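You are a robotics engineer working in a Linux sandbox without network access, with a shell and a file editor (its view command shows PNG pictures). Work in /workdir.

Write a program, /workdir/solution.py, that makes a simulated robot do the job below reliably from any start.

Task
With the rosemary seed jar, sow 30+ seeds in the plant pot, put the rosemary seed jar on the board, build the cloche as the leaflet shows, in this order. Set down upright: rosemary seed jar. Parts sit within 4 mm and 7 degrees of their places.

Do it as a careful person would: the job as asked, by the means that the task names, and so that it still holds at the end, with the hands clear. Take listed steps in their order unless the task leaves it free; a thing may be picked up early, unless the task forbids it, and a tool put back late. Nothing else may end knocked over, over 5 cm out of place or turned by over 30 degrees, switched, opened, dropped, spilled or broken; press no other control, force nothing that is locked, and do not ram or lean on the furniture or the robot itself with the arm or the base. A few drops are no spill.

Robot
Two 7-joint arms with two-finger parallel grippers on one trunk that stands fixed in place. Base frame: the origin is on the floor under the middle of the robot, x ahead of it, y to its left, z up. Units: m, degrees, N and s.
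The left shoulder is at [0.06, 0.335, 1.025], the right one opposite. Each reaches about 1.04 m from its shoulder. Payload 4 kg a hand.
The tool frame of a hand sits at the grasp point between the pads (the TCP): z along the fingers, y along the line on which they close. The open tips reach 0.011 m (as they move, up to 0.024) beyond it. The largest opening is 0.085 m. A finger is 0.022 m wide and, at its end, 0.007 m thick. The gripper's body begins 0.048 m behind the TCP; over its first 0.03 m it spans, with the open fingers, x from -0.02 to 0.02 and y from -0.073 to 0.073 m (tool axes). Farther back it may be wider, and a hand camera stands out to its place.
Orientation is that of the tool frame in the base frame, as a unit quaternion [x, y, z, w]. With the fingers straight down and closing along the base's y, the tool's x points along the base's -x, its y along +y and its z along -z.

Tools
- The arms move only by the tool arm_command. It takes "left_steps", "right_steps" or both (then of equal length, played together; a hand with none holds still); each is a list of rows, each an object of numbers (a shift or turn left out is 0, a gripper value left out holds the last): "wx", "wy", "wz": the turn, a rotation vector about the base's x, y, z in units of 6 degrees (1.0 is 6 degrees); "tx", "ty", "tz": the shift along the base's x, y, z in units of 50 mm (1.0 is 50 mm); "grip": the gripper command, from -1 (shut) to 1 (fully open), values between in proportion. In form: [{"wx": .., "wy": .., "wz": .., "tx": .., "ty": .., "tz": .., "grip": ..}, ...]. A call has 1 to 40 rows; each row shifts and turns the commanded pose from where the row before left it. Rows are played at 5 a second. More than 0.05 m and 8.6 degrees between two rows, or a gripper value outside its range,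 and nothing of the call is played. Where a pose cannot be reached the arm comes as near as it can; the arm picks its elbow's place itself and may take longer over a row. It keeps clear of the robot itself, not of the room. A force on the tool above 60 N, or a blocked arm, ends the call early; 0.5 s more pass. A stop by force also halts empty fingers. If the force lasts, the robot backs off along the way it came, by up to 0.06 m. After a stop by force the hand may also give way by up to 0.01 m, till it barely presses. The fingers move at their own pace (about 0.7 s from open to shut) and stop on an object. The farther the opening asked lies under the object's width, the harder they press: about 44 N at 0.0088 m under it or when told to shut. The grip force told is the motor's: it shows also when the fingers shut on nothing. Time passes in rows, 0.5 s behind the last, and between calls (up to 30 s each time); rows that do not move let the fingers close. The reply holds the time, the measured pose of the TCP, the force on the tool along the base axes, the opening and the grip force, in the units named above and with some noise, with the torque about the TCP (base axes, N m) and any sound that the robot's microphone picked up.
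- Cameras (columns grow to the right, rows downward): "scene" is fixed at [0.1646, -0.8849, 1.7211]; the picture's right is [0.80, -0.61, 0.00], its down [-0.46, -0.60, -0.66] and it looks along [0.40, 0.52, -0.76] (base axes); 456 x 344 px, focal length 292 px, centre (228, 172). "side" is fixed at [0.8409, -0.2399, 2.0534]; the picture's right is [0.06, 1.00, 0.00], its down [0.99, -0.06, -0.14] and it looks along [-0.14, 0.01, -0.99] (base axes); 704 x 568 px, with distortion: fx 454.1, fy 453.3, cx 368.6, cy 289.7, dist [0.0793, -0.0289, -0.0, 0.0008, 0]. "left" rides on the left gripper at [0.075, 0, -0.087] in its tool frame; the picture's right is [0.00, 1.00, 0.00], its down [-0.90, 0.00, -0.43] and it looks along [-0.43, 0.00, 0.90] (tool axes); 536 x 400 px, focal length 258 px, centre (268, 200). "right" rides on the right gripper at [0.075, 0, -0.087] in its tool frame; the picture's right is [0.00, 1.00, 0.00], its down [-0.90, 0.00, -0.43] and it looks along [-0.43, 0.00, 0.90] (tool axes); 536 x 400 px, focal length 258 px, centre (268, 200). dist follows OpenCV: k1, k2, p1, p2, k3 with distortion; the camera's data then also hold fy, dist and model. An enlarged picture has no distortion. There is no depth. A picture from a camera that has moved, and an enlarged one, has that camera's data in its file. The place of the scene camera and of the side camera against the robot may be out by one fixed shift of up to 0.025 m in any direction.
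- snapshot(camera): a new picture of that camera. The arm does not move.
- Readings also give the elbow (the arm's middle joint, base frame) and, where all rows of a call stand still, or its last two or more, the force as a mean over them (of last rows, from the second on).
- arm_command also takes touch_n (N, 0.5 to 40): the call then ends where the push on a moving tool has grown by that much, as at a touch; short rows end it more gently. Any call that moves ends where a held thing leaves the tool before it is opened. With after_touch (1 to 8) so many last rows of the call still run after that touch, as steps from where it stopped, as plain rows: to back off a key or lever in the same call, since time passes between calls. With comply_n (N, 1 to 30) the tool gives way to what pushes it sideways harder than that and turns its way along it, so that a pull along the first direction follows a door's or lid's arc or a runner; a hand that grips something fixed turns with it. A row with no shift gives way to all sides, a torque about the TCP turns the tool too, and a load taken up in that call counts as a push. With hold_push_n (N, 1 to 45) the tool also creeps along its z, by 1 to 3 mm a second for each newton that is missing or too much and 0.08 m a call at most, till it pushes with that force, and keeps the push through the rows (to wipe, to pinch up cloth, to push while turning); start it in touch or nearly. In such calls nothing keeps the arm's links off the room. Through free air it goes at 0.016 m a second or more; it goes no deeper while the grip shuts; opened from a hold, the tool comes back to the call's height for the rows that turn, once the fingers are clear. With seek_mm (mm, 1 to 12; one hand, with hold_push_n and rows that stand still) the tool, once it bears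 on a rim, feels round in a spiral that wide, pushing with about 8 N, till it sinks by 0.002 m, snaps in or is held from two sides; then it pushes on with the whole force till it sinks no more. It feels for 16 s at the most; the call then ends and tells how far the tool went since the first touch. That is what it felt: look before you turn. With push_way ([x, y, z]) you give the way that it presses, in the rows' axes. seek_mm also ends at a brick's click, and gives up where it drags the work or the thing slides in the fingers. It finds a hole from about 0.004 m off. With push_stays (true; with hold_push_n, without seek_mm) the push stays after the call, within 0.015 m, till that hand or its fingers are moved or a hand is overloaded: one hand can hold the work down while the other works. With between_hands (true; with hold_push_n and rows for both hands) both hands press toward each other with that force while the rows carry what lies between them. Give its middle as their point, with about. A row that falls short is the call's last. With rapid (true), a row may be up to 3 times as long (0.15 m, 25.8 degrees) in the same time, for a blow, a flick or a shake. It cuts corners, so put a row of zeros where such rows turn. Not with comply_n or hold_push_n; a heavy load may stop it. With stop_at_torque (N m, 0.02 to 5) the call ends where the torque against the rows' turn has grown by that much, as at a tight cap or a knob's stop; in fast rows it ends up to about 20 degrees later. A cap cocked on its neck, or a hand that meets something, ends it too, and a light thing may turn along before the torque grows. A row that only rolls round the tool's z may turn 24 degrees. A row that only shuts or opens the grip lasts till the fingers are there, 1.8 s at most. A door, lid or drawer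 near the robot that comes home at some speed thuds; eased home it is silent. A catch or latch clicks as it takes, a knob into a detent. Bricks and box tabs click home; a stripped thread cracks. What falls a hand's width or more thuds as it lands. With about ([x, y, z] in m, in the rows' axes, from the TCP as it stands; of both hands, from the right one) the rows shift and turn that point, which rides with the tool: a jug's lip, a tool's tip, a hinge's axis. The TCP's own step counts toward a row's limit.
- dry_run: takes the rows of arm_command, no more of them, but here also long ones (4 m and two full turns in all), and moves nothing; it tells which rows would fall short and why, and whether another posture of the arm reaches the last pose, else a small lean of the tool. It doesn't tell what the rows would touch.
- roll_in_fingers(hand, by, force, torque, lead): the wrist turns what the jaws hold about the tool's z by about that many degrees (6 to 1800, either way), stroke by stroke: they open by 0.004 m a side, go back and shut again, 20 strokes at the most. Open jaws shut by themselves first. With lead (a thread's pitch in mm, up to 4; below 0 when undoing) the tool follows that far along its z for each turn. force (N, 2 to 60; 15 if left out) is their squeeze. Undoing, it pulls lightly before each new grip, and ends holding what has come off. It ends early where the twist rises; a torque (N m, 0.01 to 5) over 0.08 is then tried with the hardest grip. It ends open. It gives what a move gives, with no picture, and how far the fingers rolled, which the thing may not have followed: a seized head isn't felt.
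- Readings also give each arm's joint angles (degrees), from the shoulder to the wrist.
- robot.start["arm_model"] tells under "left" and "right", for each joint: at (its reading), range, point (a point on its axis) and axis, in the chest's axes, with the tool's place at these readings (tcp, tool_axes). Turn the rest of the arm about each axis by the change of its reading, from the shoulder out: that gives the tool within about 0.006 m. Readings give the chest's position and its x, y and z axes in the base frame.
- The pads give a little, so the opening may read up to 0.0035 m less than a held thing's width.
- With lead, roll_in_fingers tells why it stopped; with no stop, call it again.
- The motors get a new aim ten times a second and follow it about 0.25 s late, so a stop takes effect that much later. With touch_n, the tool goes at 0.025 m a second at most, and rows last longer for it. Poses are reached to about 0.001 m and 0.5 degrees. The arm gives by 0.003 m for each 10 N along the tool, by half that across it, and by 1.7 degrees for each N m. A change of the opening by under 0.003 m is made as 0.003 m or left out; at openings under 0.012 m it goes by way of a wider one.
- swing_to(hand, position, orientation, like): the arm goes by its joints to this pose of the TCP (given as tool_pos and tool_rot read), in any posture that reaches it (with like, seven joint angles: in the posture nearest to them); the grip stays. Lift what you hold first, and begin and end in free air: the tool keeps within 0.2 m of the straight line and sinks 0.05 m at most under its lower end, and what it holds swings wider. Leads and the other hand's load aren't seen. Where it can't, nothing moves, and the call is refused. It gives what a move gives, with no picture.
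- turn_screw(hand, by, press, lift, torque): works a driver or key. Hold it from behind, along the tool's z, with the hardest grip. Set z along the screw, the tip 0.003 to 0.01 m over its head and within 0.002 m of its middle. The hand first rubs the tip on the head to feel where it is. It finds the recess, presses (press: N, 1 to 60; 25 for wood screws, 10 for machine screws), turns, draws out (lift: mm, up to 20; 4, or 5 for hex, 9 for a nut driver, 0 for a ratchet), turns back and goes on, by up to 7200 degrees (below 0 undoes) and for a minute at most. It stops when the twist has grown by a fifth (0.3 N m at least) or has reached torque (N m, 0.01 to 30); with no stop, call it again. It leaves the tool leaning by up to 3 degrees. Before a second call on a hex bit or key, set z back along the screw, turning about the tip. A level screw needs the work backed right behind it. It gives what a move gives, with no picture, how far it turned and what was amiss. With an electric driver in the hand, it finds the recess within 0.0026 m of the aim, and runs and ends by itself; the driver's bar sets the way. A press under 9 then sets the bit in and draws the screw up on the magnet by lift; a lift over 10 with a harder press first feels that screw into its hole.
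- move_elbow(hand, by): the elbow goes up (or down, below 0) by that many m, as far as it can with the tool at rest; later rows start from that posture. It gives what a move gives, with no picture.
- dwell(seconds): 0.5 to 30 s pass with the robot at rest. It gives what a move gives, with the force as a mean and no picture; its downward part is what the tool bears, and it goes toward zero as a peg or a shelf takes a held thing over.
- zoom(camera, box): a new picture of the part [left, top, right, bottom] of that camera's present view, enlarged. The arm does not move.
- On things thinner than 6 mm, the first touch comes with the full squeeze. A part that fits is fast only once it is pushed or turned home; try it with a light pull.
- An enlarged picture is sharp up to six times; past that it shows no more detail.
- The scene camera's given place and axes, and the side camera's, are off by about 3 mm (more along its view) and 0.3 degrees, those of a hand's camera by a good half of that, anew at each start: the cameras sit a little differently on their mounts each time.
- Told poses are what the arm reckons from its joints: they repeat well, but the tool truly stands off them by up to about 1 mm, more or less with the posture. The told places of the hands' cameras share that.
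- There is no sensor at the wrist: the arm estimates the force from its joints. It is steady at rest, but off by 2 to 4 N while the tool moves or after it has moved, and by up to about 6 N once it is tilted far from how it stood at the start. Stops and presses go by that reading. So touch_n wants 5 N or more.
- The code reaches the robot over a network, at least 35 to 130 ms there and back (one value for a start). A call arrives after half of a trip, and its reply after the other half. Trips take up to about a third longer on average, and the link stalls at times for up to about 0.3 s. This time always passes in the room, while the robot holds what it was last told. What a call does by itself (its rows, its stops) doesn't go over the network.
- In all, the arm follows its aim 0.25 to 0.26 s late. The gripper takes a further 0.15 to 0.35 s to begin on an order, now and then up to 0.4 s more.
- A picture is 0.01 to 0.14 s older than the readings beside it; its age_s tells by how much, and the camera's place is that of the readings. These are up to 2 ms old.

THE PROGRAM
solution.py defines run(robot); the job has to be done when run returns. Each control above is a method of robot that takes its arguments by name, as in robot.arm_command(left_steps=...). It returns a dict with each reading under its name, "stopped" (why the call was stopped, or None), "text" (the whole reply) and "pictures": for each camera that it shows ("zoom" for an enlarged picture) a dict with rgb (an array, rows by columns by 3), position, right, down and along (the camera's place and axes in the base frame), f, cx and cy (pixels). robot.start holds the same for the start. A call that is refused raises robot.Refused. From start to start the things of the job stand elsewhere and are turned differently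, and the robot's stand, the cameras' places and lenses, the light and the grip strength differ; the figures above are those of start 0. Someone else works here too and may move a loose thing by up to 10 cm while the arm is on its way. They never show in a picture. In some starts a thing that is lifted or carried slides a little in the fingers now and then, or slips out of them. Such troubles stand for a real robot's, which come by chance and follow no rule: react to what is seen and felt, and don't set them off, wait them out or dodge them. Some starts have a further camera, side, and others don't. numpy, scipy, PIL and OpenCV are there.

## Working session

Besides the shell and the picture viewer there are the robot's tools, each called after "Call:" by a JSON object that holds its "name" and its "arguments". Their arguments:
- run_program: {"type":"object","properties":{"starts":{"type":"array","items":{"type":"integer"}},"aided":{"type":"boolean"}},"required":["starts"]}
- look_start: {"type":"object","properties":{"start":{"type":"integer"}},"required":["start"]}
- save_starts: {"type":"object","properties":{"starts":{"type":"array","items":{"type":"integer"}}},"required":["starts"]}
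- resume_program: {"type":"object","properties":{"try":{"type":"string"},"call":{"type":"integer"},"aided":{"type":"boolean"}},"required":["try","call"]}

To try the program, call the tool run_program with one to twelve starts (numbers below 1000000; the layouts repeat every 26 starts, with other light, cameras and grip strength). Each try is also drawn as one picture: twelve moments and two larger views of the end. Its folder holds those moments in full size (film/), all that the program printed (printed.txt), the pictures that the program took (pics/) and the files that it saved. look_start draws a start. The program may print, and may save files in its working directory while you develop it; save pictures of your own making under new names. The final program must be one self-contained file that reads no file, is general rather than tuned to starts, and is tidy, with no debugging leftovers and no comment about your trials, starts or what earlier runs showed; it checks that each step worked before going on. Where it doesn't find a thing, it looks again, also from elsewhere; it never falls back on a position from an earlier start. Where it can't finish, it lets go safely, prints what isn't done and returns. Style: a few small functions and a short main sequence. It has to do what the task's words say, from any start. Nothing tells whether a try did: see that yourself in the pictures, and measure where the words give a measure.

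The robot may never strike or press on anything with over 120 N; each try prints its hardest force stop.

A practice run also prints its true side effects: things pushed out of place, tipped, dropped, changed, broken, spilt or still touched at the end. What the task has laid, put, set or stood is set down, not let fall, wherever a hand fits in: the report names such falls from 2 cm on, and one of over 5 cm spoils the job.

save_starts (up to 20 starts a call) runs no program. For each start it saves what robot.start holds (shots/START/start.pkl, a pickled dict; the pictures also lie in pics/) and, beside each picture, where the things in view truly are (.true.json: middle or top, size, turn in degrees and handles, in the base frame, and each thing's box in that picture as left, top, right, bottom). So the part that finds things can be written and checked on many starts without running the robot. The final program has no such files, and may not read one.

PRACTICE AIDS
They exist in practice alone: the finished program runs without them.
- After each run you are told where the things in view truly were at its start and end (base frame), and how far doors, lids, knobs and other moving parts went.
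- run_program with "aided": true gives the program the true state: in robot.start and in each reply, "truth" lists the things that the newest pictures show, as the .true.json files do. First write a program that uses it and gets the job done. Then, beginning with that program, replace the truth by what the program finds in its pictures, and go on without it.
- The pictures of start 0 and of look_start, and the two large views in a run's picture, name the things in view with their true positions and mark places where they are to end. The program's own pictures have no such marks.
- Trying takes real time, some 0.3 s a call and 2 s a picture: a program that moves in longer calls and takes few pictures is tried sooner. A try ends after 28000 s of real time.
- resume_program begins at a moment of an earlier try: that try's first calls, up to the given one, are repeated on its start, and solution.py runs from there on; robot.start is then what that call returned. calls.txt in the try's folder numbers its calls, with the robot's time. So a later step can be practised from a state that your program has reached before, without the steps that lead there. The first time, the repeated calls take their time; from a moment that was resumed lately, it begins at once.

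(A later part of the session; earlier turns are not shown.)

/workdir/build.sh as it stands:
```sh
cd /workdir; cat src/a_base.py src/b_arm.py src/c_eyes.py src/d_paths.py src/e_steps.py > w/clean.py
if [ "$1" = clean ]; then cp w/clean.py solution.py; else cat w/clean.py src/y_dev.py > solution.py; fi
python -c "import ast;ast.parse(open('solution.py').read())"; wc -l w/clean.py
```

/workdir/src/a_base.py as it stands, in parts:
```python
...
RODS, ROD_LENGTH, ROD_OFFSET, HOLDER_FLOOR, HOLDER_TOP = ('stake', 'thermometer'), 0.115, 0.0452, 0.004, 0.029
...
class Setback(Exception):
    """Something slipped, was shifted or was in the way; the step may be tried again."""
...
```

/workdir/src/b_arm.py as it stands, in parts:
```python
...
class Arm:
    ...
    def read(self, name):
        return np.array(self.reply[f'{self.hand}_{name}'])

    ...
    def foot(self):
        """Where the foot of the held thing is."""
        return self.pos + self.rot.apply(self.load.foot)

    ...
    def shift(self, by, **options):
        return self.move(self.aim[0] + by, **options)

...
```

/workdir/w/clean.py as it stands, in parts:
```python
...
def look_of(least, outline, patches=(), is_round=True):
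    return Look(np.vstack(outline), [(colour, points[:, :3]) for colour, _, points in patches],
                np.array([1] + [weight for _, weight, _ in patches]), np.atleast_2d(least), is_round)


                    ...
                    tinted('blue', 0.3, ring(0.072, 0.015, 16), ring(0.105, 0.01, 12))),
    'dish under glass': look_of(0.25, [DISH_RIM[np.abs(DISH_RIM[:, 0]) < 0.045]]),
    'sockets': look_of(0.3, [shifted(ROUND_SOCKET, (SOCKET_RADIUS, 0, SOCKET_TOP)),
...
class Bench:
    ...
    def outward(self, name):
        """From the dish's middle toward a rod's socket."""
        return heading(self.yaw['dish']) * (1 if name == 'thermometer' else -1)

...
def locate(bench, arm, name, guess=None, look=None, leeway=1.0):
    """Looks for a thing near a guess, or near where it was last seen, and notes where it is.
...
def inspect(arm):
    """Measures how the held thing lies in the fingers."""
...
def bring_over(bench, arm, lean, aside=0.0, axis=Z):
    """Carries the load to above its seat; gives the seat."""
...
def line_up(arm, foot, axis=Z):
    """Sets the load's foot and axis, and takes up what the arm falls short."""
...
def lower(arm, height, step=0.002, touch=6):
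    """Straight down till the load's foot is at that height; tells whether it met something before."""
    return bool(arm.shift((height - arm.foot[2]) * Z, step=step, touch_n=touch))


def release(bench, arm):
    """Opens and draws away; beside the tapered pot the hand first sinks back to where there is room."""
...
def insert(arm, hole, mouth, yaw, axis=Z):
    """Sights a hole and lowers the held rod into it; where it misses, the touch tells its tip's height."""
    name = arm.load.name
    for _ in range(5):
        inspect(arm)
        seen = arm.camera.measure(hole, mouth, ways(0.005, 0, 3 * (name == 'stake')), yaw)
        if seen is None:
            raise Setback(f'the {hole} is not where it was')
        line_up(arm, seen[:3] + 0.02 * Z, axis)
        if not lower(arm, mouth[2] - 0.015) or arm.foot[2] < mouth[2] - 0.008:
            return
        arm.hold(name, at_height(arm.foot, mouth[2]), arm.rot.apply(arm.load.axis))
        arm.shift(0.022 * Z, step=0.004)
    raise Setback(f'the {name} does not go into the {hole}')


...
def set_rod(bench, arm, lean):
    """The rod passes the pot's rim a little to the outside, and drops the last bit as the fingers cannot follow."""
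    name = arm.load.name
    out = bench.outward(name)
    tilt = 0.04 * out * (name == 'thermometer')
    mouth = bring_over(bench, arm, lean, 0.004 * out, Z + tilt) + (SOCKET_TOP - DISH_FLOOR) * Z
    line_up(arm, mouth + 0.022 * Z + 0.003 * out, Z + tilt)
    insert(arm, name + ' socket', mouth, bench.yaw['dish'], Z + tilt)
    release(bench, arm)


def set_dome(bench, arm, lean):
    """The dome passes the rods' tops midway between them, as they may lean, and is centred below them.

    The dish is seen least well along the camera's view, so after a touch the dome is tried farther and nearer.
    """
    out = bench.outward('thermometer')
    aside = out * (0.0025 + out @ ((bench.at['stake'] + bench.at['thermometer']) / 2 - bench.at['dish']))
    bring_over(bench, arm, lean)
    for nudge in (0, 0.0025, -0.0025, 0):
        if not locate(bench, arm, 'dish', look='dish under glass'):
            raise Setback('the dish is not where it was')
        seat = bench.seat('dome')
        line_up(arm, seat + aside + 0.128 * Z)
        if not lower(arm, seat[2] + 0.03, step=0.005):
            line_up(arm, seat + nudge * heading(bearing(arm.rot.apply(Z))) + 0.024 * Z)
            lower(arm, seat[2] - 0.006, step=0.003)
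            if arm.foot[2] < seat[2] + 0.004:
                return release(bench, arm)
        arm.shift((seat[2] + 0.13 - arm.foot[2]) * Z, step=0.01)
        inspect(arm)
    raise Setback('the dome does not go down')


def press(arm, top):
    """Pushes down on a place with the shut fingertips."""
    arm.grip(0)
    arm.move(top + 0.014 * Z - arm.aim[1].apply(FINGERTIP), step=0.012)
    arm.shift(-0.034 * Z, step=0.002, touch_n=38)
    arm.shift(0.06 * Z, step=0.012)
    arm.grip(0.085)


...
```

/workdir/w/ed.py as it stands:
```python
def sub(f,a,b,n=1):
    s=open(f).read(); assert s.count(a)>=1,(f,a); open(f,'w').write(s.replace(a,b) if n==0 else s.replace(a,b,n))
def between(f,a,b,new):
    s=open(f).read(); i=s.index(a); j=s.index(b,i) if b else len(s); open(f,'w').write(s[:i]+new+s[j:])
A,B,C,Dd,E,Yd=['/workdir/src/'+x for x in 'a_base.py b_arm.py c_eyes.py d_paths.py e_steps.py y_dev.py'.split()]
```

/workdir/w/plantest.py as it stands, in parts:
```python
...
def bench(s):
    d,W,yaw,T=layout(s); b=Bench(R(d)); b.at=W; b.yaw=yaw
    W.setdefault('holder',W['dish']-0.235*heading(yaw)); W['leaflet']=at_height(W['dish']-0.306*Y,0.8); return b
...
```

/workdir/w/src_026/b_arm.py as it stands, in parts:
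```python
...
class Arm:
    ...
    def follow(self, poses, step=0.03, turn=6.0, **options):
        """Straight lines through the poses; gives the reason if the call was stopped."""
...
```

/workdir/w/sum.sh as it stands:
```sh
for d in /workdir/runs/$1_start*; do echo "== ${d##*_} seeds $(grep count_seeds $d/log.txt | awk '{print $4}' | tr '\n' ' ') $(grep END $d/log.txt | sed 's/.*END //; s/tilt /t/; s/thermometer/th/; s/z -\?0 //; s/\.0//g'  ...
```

```bash
cd /workdir; python - <<'EOF'
exec(open('w/ed.py').read())
sub(C,"'dish under glass': look_of(0.25,","'dish under glass': look_of(0.2,")
sub(E,'''    """Sights a hole and lowers the held rod into it; where it misses, the touch tells its tip's height."""''',
'''    """Sights a hole, lowers the held rod into it and gives its place; a miss tells the height of the rod's tip."""''')
sub(E,"""arm.foot[2] < mouth[2] - 0.008:
            return
""","""arm.foot[2] < mouth[2] - 0.008:
            return seen[:3]
""")
sub(E,'''    """The rod passes the pot's rim a little to the outside, and drops the last bit as the fingers cannot follow."""
''','''    """The rod passes the pot's rim a little to the outside, and drops the last bit as the fingers cannot follow.

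    Seen from so near, the two sockets also tell best where the dish is.
    """
''')
sub(E,"""    insert(arm, name + ' socket', mouth, bench.yaw['dish'], Z + tilt)
    release(bench, arm)
""","""    socket = insert(arm, name + ' socket', mouth, bench.yaw['dish'], Z + tilt)
    bench.at['dish'] = bench.at['dish'] + (socket - mouth) / (1 + RODS.index(name))
    release(bench, arm)
""")
between(E,"def set_dome","def press",'''def set_dome(bench, arm, lean):
    """The dome passes the rods' tops midway between them, as they may lean, and is centred below them.

    Little of the dish shows through the glass, so that look counts by half; after a touch the dome is tried aside.
    """
    out, known = bench.outward('thermometer'), bench.at['dish']
    aside = out * (0.0025 + out @ ((bench.at['stake'] + bench.at['thermometer']) / 2 - known))
    bring_over(bench, arm, lean)
    if not locate(bench, arm, 'dish', look='dish under glass', leeway=0.25):
        raise Setback('the dish is not where it was')
    bench.at['dish'] = (known + bench.at['dish']) / 2
    seat = bench.seat('dome')
    for nudge in (0 * X, X, -X, Y, -Y):
        line_up(arm, seat + aside + 0.0015 * nudge + 0.128 * Z)
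        if not lower(arm, seat[2] + 0.03, step=0.005):
            line_up(arm, seat + 0.0025 * nudge + 0.024 * Z)
            lower(arm, seat[2] - 0.006, step=0.003)
            if arm.foot[2] < seat[2] + 0.004:
                return release(bench, arm)
        arm.shift((seat[2] + 0.13 - arm.foot[2]) * Z, step=0.01)
        inspect(arm)
    raise Setback('the dome does not go down')


''')
EOF
sh build.sh; awk 'length>120{print FILENAME": "FNR": "length}' src/[a-e]*.py; grep -h -A3 "dish-under-glass" runs/035*/log.txt | grep -E "lower|stop" | awk '{print $3,$4,$5,$6}' | sort | uniq -c | sort -rn | head -8; grep -E "'l[0-9]{2,}'.*'r" runs/035*/log.txt | grep begin | cut -c10-140 | awk 'length>85' | head
```

```text
1153 w/clean.py
     16 stop: stopped in row
      3 lower (False, 'foot 0.8456
      2 lower (True, 'foot 0.8142
      2 lower (False, 'foot 0.8453
      2 lower (False, 'foot 0.8446
      1 lower (True, 'foot 0.9281
      1 lower (True, 'foot 0.8380
      1 lower (True, 'foot 0.8377
start79/log.txt:  428 c224 begin ('left', 'y-24 l28', ['l264', 'rinf', 'l13', 'r388', 'l14', 'r456', 'r1'])
start82/log.txt:  428 c216 begin ('left', 'y-72 l28', ['l24', 'rinf', 'l12', 'r310', 'l13', 'r32', 'r0'])
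start83/log.txt:  520 c251 begin ('left', 'y-60 l28', ['l35', 'rinf', 'l12', 'r1208', 'l14', 'r141', 'r1'])
start84/log.txt:  418 c222 begin ('left', 'y-72 l28', ['l15', 'rinf', 'l12', 'r233', 'l13', 'r32', 'r0'])
start85/log.txt:  398 c221 begin ('left', 'y-36 l15', ['l12', 'rinf', 'l14', 'r56', 'l13', 'r195', 'r0'])
start86/log.txt:  425 c224 begin ('left', 'y-72 l28', ['l17', 'rinf', 'l12', 'r402', 'l14', 'r35', 'r0'])
start87/log.txt:  429 c237 begin ('left', 'y-24 l15', ['l15', 'rinf', 'l12', 'r261', 'l14', 'r49', 'r1'])
start88/log.txt:  428 c225 begin ('left', 'y-72 l28', ['l19', 'rinf', 'l13', 'r344', 'l14', 'r35', 'r1'])
start89/log.txt:  425 c232 begin ('left', 'y-36 l15', ['l11', 'rinf', 'l12', 'r287', 'l13', 'r29', 'r0'])
start90/log.txt:  413 c233 begin ('right', 'y0 l15', ['l14', 'r11', 'l12', 'r12', 'l12', 'r13', 'l1'])
```

Call:
{"name": "run_program", "arguments": {"starts": [79,91,93,94,95,96,97,98,99,100,101,102], "aided": true}}

```text
start 79: the program ran to its end; ended at 486 s after 260 calls; force stops 0; side effects: none; picture: runs/045_start79/film.png
truly, at the start (base frame, m): rosemary seed jar middle [0.695, 0.283, 0.843], turned -87.0 degrees; plant pot middle [0.911, 0.024, 0.846], turned 121.0 degrees; board top [0.668, -0.043, 0.808], turned -90.0 degrees; cloche dish middle [0.668, -0.043, 0.826], turned -90.0 degrees; plant stake middle [0.621, 0.19, 0.869], turned -90.0 degrees; stem thermometer middle [0.714, 0.195, 0.869], turned -89.0 degrees; clear dome middle [0.67, -0.237, 0.901], turned -90.0 degrees; vent plug middle [0.717, 0.108, 0.82], turned -90.0 degrees; cloche board middle [0.668, -0.043, 0.804], turned -90.0 degrees
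truly, at the end (base frame, m): rosemary seed jar middle [0.607, 0.109, 0.851], turned 9.0 degrees; plant pot middle [0.668, -0.042, 0.878], turned 131.0 degrees; board top [0.668, -0.043, 0.808], turned -90.0 degrees; cloche dish middle [0.668, -0.043, 0.826], turned -90.0 degrees; plant stake middle [0.668, 0.017, 0.872], turned -88.0 degrees; stem thermometer middle [0.669, -0.104, 0.872], turned -98.0 degrees; clear dome middle [0.67, -0.042, 0.908], turned -90.0 degrees; vent plug middle [0.671, -0.042, 1.001], turned -90.0 degrees; cloche board middle [0.668, -0.043, 0.804], turned -90.0 degrees; stake holder middle [0.666, 0.193, 0.823], turned -89.0 degrees
truly, parts that move: seed drawer slides from 0 (shut) to 300 (open) mm: 0 at the start, 0 to 0 on the way, 0 at the end; kitchen scale tare button slides from 0 (shut) to 2 (open) mm: -0 at the start, -0 to -0 on the way, -0 at the end; label drawer slides from 0 (shut) to 300 (open) mm: 0 at the start, 0 to 0 on the way, 0 at the end; mister nozzle turns from 0 (shut) to 90 (open) degrees: 90 at the start, 90 to 90 on the way, 90 at the end; mister trigger turns from 0 (shut) to 20 (open) degrees: -0 at the start, -0 to -0 on the way, -0 at the end
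Done: the seeds are sown, the jar is on the board and the cloche is built.

start 91: the program ran to its end; ended at 498 s after 253 calls; force stops 0; side effects: none; picture: runs/045_start91/film.png
truly, at the start (base frame, m): rosemary seed jar middle [0.669, 0.433, 0.843], turned -89.0 degrees; plant pot middle [0.948, 0.147, 0.846], turned 90.0 degrees; board top [0.67, 0.033, 0.808], turned -88.0 degrees; cloche dish middle [0.67, 0.033, 0.826], turned -88.0 degrees; plant stake middle [0.618, 0.265, 0.869], turned -88.0 degrees; stem thermometer middle [0.711, 0.272, 0.869], turned -88.0 degrees; clear dome middle [0.676, -0.162, 0.901], turned -88.0 degrees; vent plug middle [0.716, 0.185, 0.82], turned -88.0 degrees; stake holder middle [0.663, 0.268, 0.823], turned -88.0 degrees
truly, at the end (base frame, m): rosemary seed jar middle [0.604, 0.185, 0.851], turned -5.0 degrees; plant pot middle [0.669, 0.035, 0.878], turned 102.0 degrees; board top [0.67, 0.033, 0.808], turned -88.0 degrees; cloche dish middle [0.671, 0.033, 0.826], turned -88.0 degrees; plant stake middle [0.669, 0.091, 0.872], turned -89.0 degrees; stem thermometer middle [0.671, -0.028, 0.872], turned -101.0 degrees; clear dome middle [0.671, 0.034, 0.908], turned -76.0 degrees; vent plug middle [0.671, 0.034, 1.001], turned -76.0 degrees; cloche board middle [0.67, 0.033, 0.804], turned -88.0 degrees; stake holder middle [0.663, 0.271, 0.823], turned -88.0 degrees
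truly, parts that move: seed drawer slides from 0 (shut) to 300 (open) mm: 0 at the start, 0 to 0 on the way, 0 at the end; kitchen scale tare button slides from 0 (shut) to 2 (open) mm: -0 at the start, -0 to -0 on the way, -0 at the end; label drawer slides from 0 (shut) to 300 (open) mm: 0 at the start, 0 to 0 on the way, 0 at the end; mister nozzle turns from 0 (shut) to 90 (open) degrees: 90 at the start, 90 to 90 on the way, 90 at the end; mister trigger turns from 0 (shut) to 20 (open) degrees: -0 at the start, -0 to -0 on the way, -0 at the end
Done: the seeds are sown, the jar is on the board and the cloche is built.

start 93: the program ran to its end; ended at 503 s after 252 calls; force stops 0; side effects: none; picture: runs/045_start93/film.png
truly, at the start (base frame, m): rosemary seed jar middle [0.597, 0.304, 0.843], turned -80.0 degrees; plant pot middle [0.814, -0.128, 0.846], turned 147.0 degrees; board top [0.566, -0.055, 0.808], turned -90.0 degrees; cloche dish middle [0.566, -0.055, 0.826], turned -90.0 degrees; plant stake middle [0.521, 0.178, 0.869], turned -90.0 degrees; stem thermometer middle [0.614, 0.183, 0.869], turned -90.0 degrees; clear dome middle [0.566, -0.25, 0.901], turned -90.0 degrees; vent plug middle [0.616, 0.095, 0.82], turned -90.0 degrees; stake holder middle [0.566, 0.18, 0.823], turned -90.0 degrees; wooden dibber middle [0.735, 0.251, 0.813], turned 82.0 degrees; cloche board middle [0.566, -0.055, 0.804], turned -90.0 degrees; soil tamper middle [0.825, 0.28, 0.839], turned -90.0 degrees
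truly, at the end (base frame, m): rosemary seed jar middle [0.505, 0.08, 0.851], turned -104.0 degrees; plant pot middle [0.566, -0.055, 0.878], turned 171.0 degrees; board top [0.566, -0.055, 0.808], turned -90.0 degrees; cloche dish middle [0.566, -0.055, 0.826], turned -90.0 degrees; plant stake middle [0.566, 0.004, 0.872], turned -90.0 degrees; stem thermometer middle [0.567, -0.117, 0.872], turned -138.0 degrees; clear dome middle [0.567, -0.054, 0.908], turned -66.0 degrees; vent plug middle [0.568, -0.055, 1.001], turned -102.0 degrees; cloche board middle [0.566, -0.055, 0.804], turned -90.0 degrees; stake holder middle [0.566, 0.18, 0.823], turned -90.0 degrees
truly, parts that move: seed drawer slides from 0 (shut) to 300 (open) mm: 0 at the start, 0 to 0 on the way, 0 at the end; label drawer slides from 0 (shut) to 300 (open) mm: 0 at the start, 0 to 0 on the way, 0 at the end; mister nozzle turns from 0 (shut) to 90 (open) degrees: 90 at the start, 90 to 90 on the way, 90 at the end; mister trigger turns from 0 (shut) to 20 (open) degrees: -0 at the start, -0 to -0 on the way, -0 at the end
Done: the seeds are sown, the jar is on the board and the cloche is built.

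start 94: the program ran to its end; ended at 641 s after 315 calls; force stops 0; side effects: none; picture: runs/045_start94/film.png
truly, at the start (base frame, m): rosemary seed jar middle [0.615, 0.3, 0.843], turned -86.0 degrees; plant pot middle [0.874, -0.203, 0.846], turned -116.0 degrees; board top [0.614, -0.087, 0.808], turned -94.0 degrees; cloche dish middle [0.614, -0.087, 0.826], turned -94.0 degrees; plant stake middle [0.583, 0.148, 0.869], turned -94.0 degrees; stem thermometer middle [0.676, 0.147, 0.869], turned -93.0 degrees; clear dome middle [0.602, -0.282, 0.901], turned -94.0 degrees; vent plug middle [0.673, 0.06, 0.82], turned -94.0 degrees; stake holder middle [0.628, 0.148, 0.823], turned -94.0 degrees; cloche board middle [0.614, -0.087, 0.804], turned -94.0 degrees; wooden dibber middle [0.785, 0.251, 0.813], turned 82.0 degrees
truly, at the end (base frame, m): rosemary seed jar middle [0.562, 0.049, 0.851], turned -117.0 degrees; plant pot middle [0.613, -0.089, 0.878], turned -92.0 degrees; board top [0.614, -0.087, 0.808], turned -94.0 degrees; cloche dish middle [0.614, -0.087, 0.826], turned -93.0 degrees; plant stake middle [0.618, -0.029, 0.872], turned -93.0 degrees; stem thermometer middle [0.612, -0.149, 0.872], turned -136.0 degrees; clear dome middle [0.615, -0.087, 0.908], turned -58.0 degrees; vent plug middle [0.616, -0.087, 1.001], turned -73.0 degrees; cloche board middle [0.614, -0.087, 0.804], turned -94.0 degrees; stake holder middle [0.628, 0.148, 0.823], turned -94.0 degrees
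truly, parts that move: seed drawer slides from 0 (shut) to 300 (open) mm: 0 at the start, 0 to 0 on the way, 0 at the end; label drawer slides from 0 (shut) to 300 (open) mm: 0 at the start, 0 to 0 on the way, 0 at the end; mister nozzle turns from 0 (shut) to 90 (open) degrees: 90 at the start, 90 to 90 on the way, 90 at the end; mister trigger turns from 0 (shut) to 20 (open) degrees: -0 at the start, -0 to -0 on the way, -0 at the end
Setback: the stake has slipped.
Setback: the plug is not where it was.
Done: the seeds are sown, the jar is on the board and the cloche is built.

start 95: the program ran to its end; ended at 560 s after 281 calls; force stops 0; side effects: none; picture: runs/045_start95/film.png
truly, at the start (base frame, m): rosemary seed jar middle [0.626, 0.253, 0.843], turned -86.0 degrees; plant pot middle [0.791, -0.174, 0.846], turned 148.0 degrees; board top [0.562, -0.096, 0.808], turned -91.0 degrees; cloche dish middle [0.562, -0.096, 0.826], turned -91.0 degrees; plant stake middle [0.522, 0.137, 0.869], turned -91.0 degrees; stem thermometer middle [0.615, 0.14, 0.869], turned -91.0 degrees; clear dome middle [0.557, -0.291, 0.901], turned -91.0 degrees; vent plug middle [0.615, 0.052, 0.82], turned -91.0 degrees; stake holder middle [0.567, 0.139, 0.823], turned -91.0 degrees; cloche board middle [0.562, -0.096, 0.804], turned -91.0 degrees; wooden dibber middle [0.735, 0.201, 0.813], turned 82.0 degrees
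truly, at the end (base frame, m): rosemary seed jar middle [0.505, 0.041, 0.851], turned -86.0 degrees; plant pot middle [0.561, -0.097, 0.878], turned 173.0 degrees; board top [0.562, -0.096, 0.808], turned -91.0 degrees; cloche dish middle [0.562, -0.097, 0.826], turned -91.0 degrees; plant stake middle [0.563, -0.038, 0.872], turned -91.0 degrees; stem thermometer middle [0.558, -0.157, 0.872], turned -103.0 degrees; clear dome middle [0.563, -0.097, 0.908], turned -67.0 degrees; vent plug middle [0.564, -0.098, 1.001], turned -70.0 degrees; cloche board middle [0.562, -0.096, 0.804], turned -91.0 degrees; stake holder middle [0.567, 0.139, 0.823], turned -91.0 degrees
truly, parts that move: seed drawer slides from 0 (shut) to 300 (open) mm: 0 at the start, 0 to 0 on the way, 0 at the end; label drawer slides from 0 (shut) to 300 (open) mm: 0 at the start, 0 to 0 on the way, 0 at the end; mister nozzle turns from 0 (shut) to 90 (open) degrees: 90 at the start, 90 to 90 on the way, 90 at the end; mister trigger turns from 0 (shut) to 20 (open) degrees: -0 at the start, -0 to -0 on the way, -0 at the end
Setback: the plug is not where it was.
Done: the seeds are sown, the jar is on the board and the cloche is built.

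start 96: the program ran to its end; ended at 512 s after 263 calls; force stops 0; side effects: none; picture: runs/045_start96/film.png
truly, at the start (base frame, m): rosemary seed jar middle [0.706, 0.379, 0.843], turned -95.0 degrees; plant pot middle [0.898, 0.094, 0.846], turned 78.0 degrees; board top [0.66, 0.016, 0.808], turned -90.0 degrees; cloche dish middle [0.66, 0.016, 0.826], turned -90.0 degrees; plant stake middle [0.615, 0.249, 0.869], turned -90.0 degrees; stem thermometer middle [0.708, 0.254, 0.869], turned -90.0 degrees; clear dome middle [0.66, -0.179, 0.901], turned -90.0 degrees; vent plug middle [0.71, 0.166, 0.82], turned -90.0 degrees; cloche board middle [0.66, 0.016, 0.804], turned -90.0 degrees; stake holder middle [0.66, 0.251, 0.823], turned -90.0 degrees
truly, at the end (base frame, m): rosemary seed jar middle [0.601, 0.167, 0.851], turned 1.0 degrees; plant pot middle [0.66, 0.016, 0.878], turned 89.0 degrees; board top [0.66, 0.016, 0.808], turned -90.0 degrees; cloche dish middle [0.661, 0.016, 0.826], turned -90.0 degrees; plant stake middle [0.66, 0.075, 0.872], turned -90.0 degrees; stem thermometer middle [0.663, -0.045, 0.872], turned -101.0 degrees; clear dome middle [0.662, 0.015, 0.908], turned -102.0 degrees; vent plug middle [0.663, 0.015, 1.001], turned -78.0 degrees; cloche board middle [0.66, 0.016, 0.804], turned -90.0 degrees; stake holder middle [0.66, 0.251, 0.823], turned -90.0 degrees
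truly, parts that move: seed drawer slides from 0 (shut) to 300 (open) mm: 0 at the start, 0 to 0 on the way, 0 at the end; label drawer slides from 0 (shut) to 300 (open) mm: 0 at the start, 0 to 0 on the way, 0 at the end; mister nozzle turns from 0 (shut) to 90 (open) degrees: 90 at the start, 90 to 90 on the way, 90 at the end; mister trigger turns from 0 (shut) to 20 (open) degrees: -0 at the start, -0 to -0 on the way, -0 at the end
Setback: the dome is not where it was.
Done: the seeds are sown, the jar is on the board and the cloche is built.

start 97: the program ran to its end; ended at 560 s after 266 calls; force stops 0; side effects: none; picture: runs/045_start97/film.png
truly, at the start (base frame, m): rosemary seed jar middle [0.648, 0.411, 0.843], turned -83.0 degrees; plant pot middle [0.89, -0.119, 0.846], turned 83.0 degrees; board top [0.623, 0.007, 0.808], turned -92.0 degrees; cloche dish middle [0.623, 0.007, 0.826], turned -92.0 degrees; plant stake middle [0.584, 0.241, 0.869], turned -92.0 degrees; stem thermometer middle [0.677, 0.243, 0.869], turned -91.0 degrees; clear dome middle [0.618, -0.188, 0.901], turned -92.0 degrees; vent plug middle [0.677, 0.156, 0.82], turned -92.0 degrees; cloche board middle [0.623, 0.007, 0.804], turned -92.0 degrees
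truly, at the end (base frame, m): rosemary seed jar middle [0.566, 0.144, 0.851], turned -119.0 degrees; plant pot middle [0.622, 0.008, 0.878], turned 95.0 degrees; board top [0.623, 0.007, 0.808], turned -92.0 degrees; cloche dish middle [0.624, 0.007, 0.826], turned -92.0 degrees; plant stake middle [0.625, 0.066, 0.872], turned -92.0 degrees; stem thermometer middle [0.621, -0.054, 0.872], turned -111.0 degrees; clear dome middle [0.624, 0.008, 0.908], turned -80.0 degrees; vent plug middle [0.624, 0.008, 1.001], turned -104.0 degrees; cloche board middle [0.623, 0.007, 0.804], turned -92.0 degrees; stake holder middle [0.63, 0.242, 0.823], turned -91.0 degrees
truly, parts that move: seed drawer slides from 0 (shut) to 300 (open) mm: 0 at the start, 0 to 0 on the way, 0 at the end; label drawer slides from 0 (shut) to 300 (open) mm: 0 at the start, 0 to 0 on the way, 0 at the end; kitchen scale tare button slides from 0 (shut) to 2 (open) mm: -0 at the start, -0 to -0 on the way, -0 at the end; mister nozzle turns from 0 (shut) to 90 (open) degrees: 90 at the start, 90 to 90 on the way, 90 at the end; propagator switch turns from -12 (shut) to 12 (open) degrees: -12 at the start, -12 to -12 on the way, -12 at the end; cloth drawer slides from 0 (shut) to 300 (open) mm: 0 at the start, 0 to 0 on the way, 0 at the end
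Done: the seeds are sown, the jar is on the board and the cloche is built.

start 98: the program ran to its end; ended at 532 s after 259 calls; force stops 0; side effects: none; picture: runs/045_start98/film.png
truly, at the start (base frame, m): rosemary seed jar middle [0.666, 0.415, 0.843], turned -79.0 degrees; plant pot middle [0.909, 0.007, 0.846], turned 99.0 degrees; board top [0.665, 0.063, 0.808], turned -86.0 degrees; cloche dish middle [0.665, 0.063, 0.826], turned -86.0 degrees; plant stake middle [0.605, 0.292, 0.869], turned -86.0 degrees; stem thermometer middle [0.697, 0.303, 0.869], turned -86.0 degrees; clear dome middle [0.678, -0.132, 0.901], turned -86.0 degrees; vent plug middle [0.705, 0.216, 0.82], turned -86.0 degrees; stake holder middle [0.65, 0.297, 0.823], turned -86.0 degrees
truly, at the end (base frame, m): rosemary seed jar middle [0.614, 0.209, 0.851], turned 5.0 degrees; plant pot middle [0.664, 0.063, 0.878], turned 98.0 degrees; board top [0.665, 0.063, 0.808], turned -86.0 degrees; cloche dish middle [0.666, 0.063, 0.826], turned -86.0 degrees; plant stake middle [0.661, 0.121, 0.872], turned -86.0 degrees; stem thermometer middle [0.669, 0.002, 0.872], turned -103.0 degrees; clear dome middle [0.666, 0.063, 0.908], turned -38.0 degrees; vent plug middle [0.666, 0.063, 1.001], turned -86.0 degrees; cloche board middle [0.665, 0.063, 0.804], turned -86.0 degrees; stake holder middle [0.65, 0.298, 0.823], turned -86.0 degrees
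truly, parts that move: seed drawer slides from 0 (shut) to 300 (open) mm: 0 at the start, 0 to 0 on the way, 0 at the end; kitchen scale tare button slides from 0 (shut) to 2 (open) mm: -0 at the start, -0 to -0 on the way, -0 at the end; mister nozzle turns from 0 (shut) to 90 (open) degrees: 90 at the start, 90 to 90 on the way, 90 at the end; label drawer slides from 0 (shut) to 300 (open) mm: 0 at the start, 0 to 0 on the way, 0 at the end; mister trigger turns from 0 (shut) to 20 (open) degrees: -0 at the start, -0 to -0 on the way, -0 at the end
Done: the seeds are sown, the jar is on the board and the cloche is built.

start 99: the program ran to its end; ended at 525 s after 285 calls; force stops 0; side effects: none; picture: runs/045_start99/film.png
truly, at the start (base frame, m): rosemary seed jar middle [0.651, 0.405, 0.843], turned -90.0 degrees; plant pot middle [0.882, -0.076, 0.846], turned -137.0 degrees; board top [0.617, 0.039, 0.808], turned 87.0 degrees; cloche dish middle [0.617, 0.039, 0.826], turned 87.0 degrees; plant stake middle [0.65, -0.2, 0.869], turned 87.0 degrees; stem thermometer middle [0.563, -0.196, 0.869], turned 87.0 degrees; clear dome middle [0.626, 0.234, 0.901], turned 87.0 degrees; vent plug middle [0.56, -0.108, 0.82], turned 87.0 degrees; cloche leaflet middle [0.632, -0.477, 0.933], turned -92.0 degrees; cloth drawer middle [0.671, -0.48, 0.689], slid to 0.0 (shut 0.0, open 0.3); pot saucer middle [0.825, -0.61, 0.812], turned -90.0 degrees; spray head middle [0.888, -0.434, 0.896], turned -90.0 degrees
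truly, at the end (base frame, m): rosemary seed jar middle [0.631, -0.11, 0.851], turned -53.0 degrees; plant pot middle [0.618, 0.041, 0.878], turned -138.0 degrees; board top [0.617, 0.04, 0.808], turned 87.0 degrees; cloche dish middle [0.617, 0.04, 0.826], turned 87.0 degrees; plant stake middle [0.614, -0.018, 0.872], turned 87.0 degrees; stem thermometer middle [0.618, 0.1, 0.872], turned 97.0 degrees; clear dome middle [0.617, 0.041, 0.908], turned 76.0 degrees; vent plug middle [0.617, 0.041, 1.001], turned 88.0 degrees; cloche board middle [0.617, 0.04, 0.804], turned 87.0 degrees; stake holder middle [0.606, -0.195, 0.823], turned 87.0 degrees
truly, parts that move: cloth drawer slides from 0 (shut) to 300 (open) mm: 0 at the start, 0 to 0 on the way, 0 at the end; seed drawer slides from 0 (shut) to 300 (open) mm: 0 at the start, 0 to 0 on the way, 0 at the end; kitchen scale tare button slides from 0 (shut) to 2 (open) mm: -0 at the start, -0 to -0 on the way, -0 at the end; mister nozzle turns from 0 (shut) to 90 (open) degrees: 90 at the start, 90 to 90 on the way, 90 at the end; mister trigger turns from 0 (shut) to 20 (open) degrees: -0 at the start, -0 to -0 on the way, -0 at the end; label drawer slides from 0 (shut) to 300 (open) mm: 0 at the start, 0 to 0 on the way, 0 at the end
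Setback: the dome is not where it was.
Done: the seeds are sown, the jar is on the board and the cloche is built.

start 100: the program ran to its end; ended at 468 s after 253 calls; force stops 0; side effects: none; picture: runs/045_start100/film.png
truly, at the start (base frame, m): rosemary seed jar middle [0.585, 0.297, 0.843], turned -85.0 degrees; plant pot middle [0.781, -0.086, 0.846], turned -79.0 degrees; board top [0.56, -0.088, 0.808], turned -88.0 degrees; cloche dish middle [0.56, -0.088, 0.826], turned -88.0 degrees; plant stake middle [0.506, 0.143, 0.869], turned -88.0 degrees; stem thermometer middle [0.599, 0.151, 0.869], turned -88.0 degrees; clear dome middle [0.567, -0.283, 0.901], turned -88.0 degrees; vent plug middle [0.604, 0.063, 0.82], turned -88.0 degrees; cloche board middle [0.56, -0.088, 0.804], turned -88.0 degrees; stake holder middle [0.551, 0.146, 0.823], turned -88.0 degrees
truly, at the end (base frame, m): rosemary seed jar middle [0.492, 0.045, 0.851], turned -21.0 degrees; plant pot middle [0.559, -0.088, 0.878], turned -70.0 degrees; board top [0.56, -0.088, 0.808], turned -88.0 degrees; cloche dish middle [0.56, -0.089, 0.826], turned -88.0 degrees; plant stake middle [0.558, -0.03, 0.872], turned -88.0 degrees; stem thermometer middle [0.564, -0.15, 0.872], turned -135.0 degrees; clear dome middle [0.56, -0.089, 0.908], turned -52.0 degrees; vent plug middle [0.56, -0.089, 1.001], turned -88.0 degrees; cloche board middle [0.56, -0.088, 0.804], turned -88.0 degrees; stake holder middle [0.551, 0.146, 0.823], turned -88.0 degrees; cloche leaflet middle [0.55, -0.612, 0.933], turned -91.0 degrees
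truly, parts that move: seed drawer slides from 0 (shut) to 300 (open) mm: 0 at the start, 0 to 0 on the way, 0 at the end; kitchen scale tare button slides from 0 (shut) to 2 (open) mm: -0 at the start, -0 to -0 on the way, -0 at the end; label drawer slides from 0 (shut) to 300 (open) mm: 0 at the start, 0 to 0 on the way, 0 at the end; mister nozzle turns from 0 (shut) to 90 (open) degrees: 90 at the start, 90 to 90 on the way, 90 at the end; mister trigger turns from 0 (shut) to 20 (open) degrees: -0 at the start, -0 to -0 on the way, -0 at the end
Done: the seeds are sown, the jar is on the board and the cloche is built.

start 101: the program ran to its end; ended at 499 s after 261 calls; force stops 0; side effects: none; picture: runs/045_start101/film.png
truly, at the start (base frame, m): rosemary seed jar middle [0.661, 0.225, 0.843], turned -88.0 degrees; plant pot middle [0.828, -0.019, 0.846], turned -112.0 degrees; board top [0.609, -0.117, 0.808], turned -91.0 degrees; cloche dish middle [0.609, -0.117, 0.826], turned -91.0 degrees; plant stake middle [0.567, 0.117, 0.869], turned -91.0 degrees; stem thermometer middle [0.66, 0.12, 0.869], turned -91.0 degrees; clear dome middle [0.606, -0.312, 0.901], turned -91.0 degrees; vent plug middle [0.661, 0.033, 0.82], turned -91.0 degrees; cloche board middle [0.609, -0.117, 0.804], turned -91.0 degrees; stake holder middle [0.613, 0.118, 0.823], turned -91.0 degrees
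truly, at the end (base frame, m): rosemary seed jar middle [0.55, 0.017, 0.851], turned -101.0 degrees; plant pot middle [0.609, -0.119, 0.878], turned -112.0 degrees; board top [0.609, -0.117, 0.808], turned -91.0 degrees; cloche dish middle [0.609, -0.117, 0.826], turned -91.0 degrees; plant stake middle [0.611, -0.057, 0.872], turned -91.0 degrees; stem thermometer middle [0.611, -0.176, 0.872], turned -102.0 degrees; clear dome middle [0.61, -0.117, 0.908], turned -79.0 degrees; vent plug middle [0.61, -0.117, 1.001], turned -67.0 degrees; cloche board middle [0.609, -0.117, 0.804], turned -91.0 degrees; stake holder middle [0.613, 0.118, 0.823], turned -91.0 degrees
truly, parts that move: seed drawer slides from 0 (shut) to 300 (open) mm: 0 at the start, 0 to 0 on the way, 0 at the end; label drawer slides from 0 (shut) to 300 (open) mm: 0 at the start, 0 to 0 on the way, 0 at the end; mister nozzle turns from 0 (shut) to 90 (open) degrees: 90 at the start, 90 to 90 on the way, 90 at the end; mister trigger turns from 0 (shut) to 20 (open) degrees: -0 at the start, -0 to -0 on the way, -0 at the end
Done: the seeds are sown, the jar is on the board and the cloche is built.

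start 102: the program ran to its end; ended at 552 s after 272 calls; force stops 0; side effects: none; picture: runs/045_start102/film.png
truly, at the start (base frame, m): rosemary seed jar middle [0.662, 0.254, 0.843], turned -90.0 degrees; plant pot middle [0.936, -0.185, 0.846], turned 101.0 degrees; board top [0.613, -0.103, 0.808], turned -90.0 degrees; cloche dish middle [0.613, -0.103, 0.826], turned -90.0 degrees; plant stake middle [0.569, 0.129, 0.869], turned -90.0 degrees; stem thermometer middle [0.661, 0.134, 0.869], turned -90.0 degrees; clear dome middle [0.612, -0.298, 0.901], turned -90.0 degrees; vent plug middle [0.663, 0.046, 0.82], turned -90.0 degrees; cloche board middle [0.613, -0.103, 0.804], turned -90.0 degrees; stake holder middle [0.614, 0.132, 0.823], turned -90.0 degrees
truly, at the end (base frame, m): rosemary seed jar middle [0.552, 0.034, 0.851], turned -102.0 degrees; plant pot middle [0.611, -0.103, 0.878], turned 103.0 degrees; board top [0.613, -0.104, 0.808], turned -90.0 degrees; cloche dish middle [0.613, -0.104, 0.826], turned -90.0 degrees; plant stake middle [0.613, -0.044, 0.872], turned -90.0 degrees; stem thermometer middle [0.614, -0.165, 0.872], turned -135.0 degrees; clear dome middle [0.613, -0.104, 0.908], turned -66.0 degrees; vent plug middle [0.614, -0.104, 1.001], turned -78.0 degrees; cloche board middle [0.613, -0.104, 0.804], turned -90.0 degrees; stake holder middle [0.614, 0.131, 0.823], turned -90.0 degrees
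truly, parts that move: seed drawer slides from 0 (shut) to 300 (open) mm: 0 at the start, 0 to 0 on the way, 0 at the end; label drawer slides from 0 (shut) to 300 (open) mm: 0 at the start, 0 to 0 on the way, 0 at the end; mister nozzle turns from 0 (shut) to 90 (open) degrees: 90 at the start, 90 to 90 on the way, 90 at the end; mister trigger turns from 0 (shut) to 20 (open) degrees: -0 at the start, -0 to -0 on the way, -0 at the end; meter needle turns from -47 (shut) to 47 (open) degrees: -45 at the start, -45 to -45 on the way, -45 at the end
Setback: the dome is not where it was.
Done: the seeds are sown, the jar is on the board and the cloche is built.
```

```bash
cd /workdir; ls; sh w/sum.sh 045 | head -80; grep -E "MOVED|NOT|PRINT" runs/045*/log.txt | head -60
```

```text
build.sh
lib0.py
meas.py
mont.py
pics
runs
shots
show.sh
solution.py
src
start0
t.py
tools_list.py
w
== start100 seeds 196  pot [-1 1] t0;stake [0 0.5] t0;th [2 -2.5] z -1 t4;dome [0 0] t0;plug [0 0] t0;
== start101 seeds 116  pot [0 -2] t0;stake [1 1.5] t2;th [3 -0.5] t4;dome [1 0] t0;plug [1 0] t0;
== start102 seeds 149  pot [-2 1] t0;stake [0 1.5] t1;th [1 -2.5] z -1 t4;dome [0 0] t0;plug [1 0] t0;
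== start79 seeds 230  pot [0 1] t0;stake [0 1.5] t1;th [1 -2.5] z -1 t4;dome [2 1] t0;plug [3 1] t0;
== start91 seeds 137  pot [-2 2] t0;stake [0 -0.5] t0;th [-2 -2.5] z -1 t4;dome [0 1] t0;plug [0 1] t0;
== start93 seeds 120  pot [0 0] t0;stake [0 0.5] t0;th [1 -3.5] z -1 t4;dome [1 1] t0;plug [2 0] t0;
== start94 seeds 120  pot [-1 -2] t0;stake [0.9 -0.4] t0;th [1.1 -3.6] z -1 t4;dome [1 0] t0;plug [2 0] t0;
== start95 seeds 204  pot [-1 0] t0;stake [-0 0.5] t0;th [-3 -1.5] z -1 t4;dome [1 0] t0;plug [2 -1] t0;
== start96 seeds 186  pot [-1 0] t0;stake [-1 0.5] t2;th [2 -2.5] z -1 t4;dome [1 -1] t0;plug [2 -1] t0;
== start97 seeds 102  pot [-2 1] t0;stake [-1 0.5] t0;th [-1 -2.5] t3;dome [0 1] t0;plug [0 1] t0;
== start98 seeds 175  pot [-2 0] t0;stake [-0.9 -0.4] t0;th [-1.1 -2.6] t3;dome [0 0] t0;plug [0 0] t0;
== start99 seeds 134  pot [1 1] t0;stake [0.1 0.4] t1;th [-2.1 1.6] z -1 t4;dome [0 1] t0;plug [0 1] t0;
runs/045_start100/log.txt:  466 c252 PRINT Done: the seeds are sown, the jar is on the board and the cloche is built.
runs/045_start101/log.txt:   14 c11   NOT 005_thermometer 0.36 0.00 d [-3.0 2.1 0.0] err [-239.9 31.9 1.0] tilt 3.1/4 
runs/045_start101/log.txt:  497 c260 PRINT Done: the seeds are sown, the jar is on the board and the cloche is built.
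runs/045_start102/log.txt:   18 c11   NOT 005_thermometer 0.35 0.00 d [6.3 5.6 0.0] err [-150.5 -245.9 1.0] tilt 3.8/4 
runs/045_start102/log.txt:  397 c194 MOVED dome [-14.0 26.0 0.0] yaw 0.0 tilt 0
runs/045_start102/log.txt:  397 c194   NOT 055_dome 0.09 0.24 d [-12.0 12.0 0.5] err [2.0 -13.5 0.5] 
runs/045_start102/log.txt:  399 c195 PRINT Setback: the dome is not where it was.
runs/045_start102/log.txt:  550 c271 PRINT Done: the seeds are sown, the jar is on the board and the cloche is built.
runs/045_start79/log.txt:   15 c12   NOT 005_thermometer 0.34 0.00 d [2.9 -1.2 0.0] err [-274.4 -40.7 1.0] tilt 1.6/4 
runs/045_start79/log.txt:  204 c105   NOT 033_dish 0.40 0.86 d [4.7 0.1 0.0] err [4.9 1.4 0.0] 
runs/045_start79/log.txt:  204 c110   NOT 035_dish 0.40 0.86 d [0.9 0.3 0.0] err [4.9 1.3 0.0] 
runs/045_start79/log.txt:  204 c111   NOT 036_dish 0.20 0.89 d [6.0 1.0 0.0] err [-62.0 150.0 0.0] 
runs/045_start79/log.txt:  204 c112   NOT 037_dish 0.16 0.69 d [7.5 -0.7 0.0] err [-216.5 212.3 0.0] 
runs/045_start79/log.txt:  204 c113   NOT 038_dish 0.23 0.01 d [-10.8 -1.0 0.0] err [-22.8 -212.0 0.0] 
runs/045_start79/log.txt:  484 c259 PRINT Done: the seeds are sown, the jar is on the board and the cloche is built.
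runs/045_start91/log.txt:  216 c102   NOT 032_dish 0.39 0.47 d [-2.5 -1.6 0.0] err [-2.3 2.2 0.0] 
runs/045_start91/log.txt:  216 c107   NOT 034_dish 0.39 0.47 d [-0.3 1.0 0.0] err [-2.3 2.0 0.0] 
runs/045_start91/log.txt:  216 c108   NOT 035_dish 0.21 0.51 d [20.4 19.5 0.0] err [-1.6 -3.5 0.0] 
runs/045_start91/log.txt:  216 c109   NOT 036_dish 0.17 0.00 d [-2.6 -3.3 0.0] err [-136.6 145.7 0.0] 
runs/045_start91/log.txt:  216 c110   NOT 037_dish 0.14 0.11 d [5.4 2.5 0.0] err [-36.6 131.5 0.0] 
runs/045_start91/log.txt:  496 c252 PRINT Done: the seeds are sown, the jar is on the board and the cloche is built.
runs/045_start93/log.txt:  501 c251 PRINT Done: the seeds are sown, the jar is on the board and the cloche is built.
runs/045_start94/log.txt:  251 c110   NOT 032_dish 0.47 0.17 d [-3.5 3.5 0.0] err [-5.1 2.5 0.0] 
runs/045_start94/log.txt:  251 c115   NOT 034_dish 0.37 0.00 d [3.2 0.1 0.0] err [473.2 533.1 0.0] 
runs/045_start94/log.txt:  251 c116   NOT 035_dish 0.27 0.12 d [0.7 -5.7 0.0] err [-17.3 31.3 0.0] 
runs/045_start94/log.txt:  251 c117   NOT 036_dish 0.46 0.15 d [0.9 -2.5 0.0] err [-5.1 2.5 0.0] 
runs/045_start94/log.txt:  251 c118   NOT 037_dish 0.18 0.00 d [-0.6 -3.2 0.0] err [449.4 693.8 0.0] 
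runs/045_start94/log.txt:  314 c146 PRINT Setback: the stake has slipped.
runs/045_start94/log.txt:  568 c271 MOVED plug [-45.0 38.0 0.0] yaw -4.0 tilt 0
runs/045_start94/log.txt:  568 c271   NOT 078_plug 0.07 0.08 d [3.2 -0.1 0.1] err [47.9 -38.0 -0.4] 
runs/045_start94/log.txt:  571 c272 PRINT Setback: the plug is not where it was.
runs/045_start94/log.txt:  639 c314 PRINT Done: the seeds are sown, the jar is on the board and the cloche is built.
runs/045_start95/log.txt:  462 c235 MOVED plug [-53.0 13.0 0.0] yaw -4.0 tilt 0
runs/045_start95/log.txt:  462 c235   NOT 064_plug 0.07 0.00 d [0.6 0.2 0.5] err [53.9 -11.8 0.3] 
runs/045_start95/log.txt:  464 c236 PRINT Setback: the plug is not where it was.
runs/045_start95/log.txt:  558 c280 PRINT Done: the seeds are sown, the jar is on the board and the cloche is built.
runs/045_start96/log.txt:  362 c189 MOVED dome [11.0 28.0 0.0] yaw 0.0 tilt 0
runs/045_start96/log.txt:  362 c189   NOT 055_dome 0.05 0.38 d [-2.5 0.9 -0.4] err [-14.1 -28.1 -0.6] 
runs/045_start96/log.txt:  364 c190 PRINT Setback: the dome is not where it was.
runs/045_start96/log.txt:  510 c262 PRINT Done: the seeds are sown, the jar is on the board and the cloche is built.
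runs/045_start97/log.txt:  245 c109   NOT 032_dish 0.42 0.52 d [0.6 -0.8 0.0] err [0.7 -0.5 0.0] 
runs/045_start97/log.txt:  245 c114   NOT 034_dish 0.36 0.10 d [1.0 -1.4 0.0] err [470.0 549.6 0.0] 
runs/045_start97/log.txt:  557 c265 PRINT Done: the seeds are sown, the jar is on the board and the cloche is built.
runs/045_start98/log.txt:  240 c108   NOT 033_dish 0.40 0.34 d [0.7 1.1 0.0] err [0.5 0.5 0.0] 
runs/045_start98/log.txt:  240 c113   NOT 035_dish 0.29 0.16 d [-1.2 -10.9 0.0] err [-18.2 20.1 0.0] 
runs/045_start98/log.txt:  240 c114   NOT 036_dish 0.40 0.32 d [-2.4 -6.7 0.0] err [0.6 0.3 0.0] 
runs/045_start98/log.txt:  240 c115   NOT 037_dish 0.18 0.00 d [0.7 4.9 0.0] err [-56.3 -216.1 0.0] 
runs/045_start98/log.txt:  240 c116   NOT 038_dish 0.31 0.00 d [8.8 18.2 0.0] err [463.8 493.2 0.0] 
runs/045_start98/log.txt:  530 c258 PRINT Done: the seeds are sown, the jar is on the board and the cloche is built.
runs/045_start99/log.txt:   14 c15   NOT 009_jar-from-afar 0.36 0.00 d [2.1 -1.0 0.0] err [-96.9 -504.0 3.0] 
runs/045_start99/log.txt:  221 c108   NOT 033_dish 0.38 0.23 d [0.8 0.3 0.0] err [1.5 3.0 0.0] 
runs/045_start99/log.txt:  221 c113   NOT 035_dish 0.33 0.05 d [4.5 1.2 0.0] err [479.5 520.2 0.0] 
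runs/045_start99/log.txt:  221 c114   NOT 036_dish 0.21 0.30 d [-3.6 -5.7 0.0] err [-16.6 29.3 0.0] 
runs/045_start99/log.txt:  221 c115   NOT 037_dish 0.27 0.00 d [-14.0 -1.4 0.0] err [-19.0 217.6 0.0] 
runs/045_start99/log.txt:  221 c116   NOT 038_dish 0.38 0.28 d [2.5 -4.0 0.0] err [1.5 3.0 0.0] 
runs/045_start99/log.txt:  378 c208 MOVED dome [11.0 -25.0 0.0] yaw 1.0 tilt 0
runs/045_start99/log.txt:  378 c208   NOT 063_dome 0.03 0.13 d [-2.4 0.4 -0.3] err [-15.5 27.6 -1.0] 
runs/045_start99/log.txt:  380 c209 PRINT Setback: the dome is not where it was.
runs/045_start99/log.txt:  523 c284 PRINT Done: the seeds are sown, the jar is on the board and the cloche is built.
```

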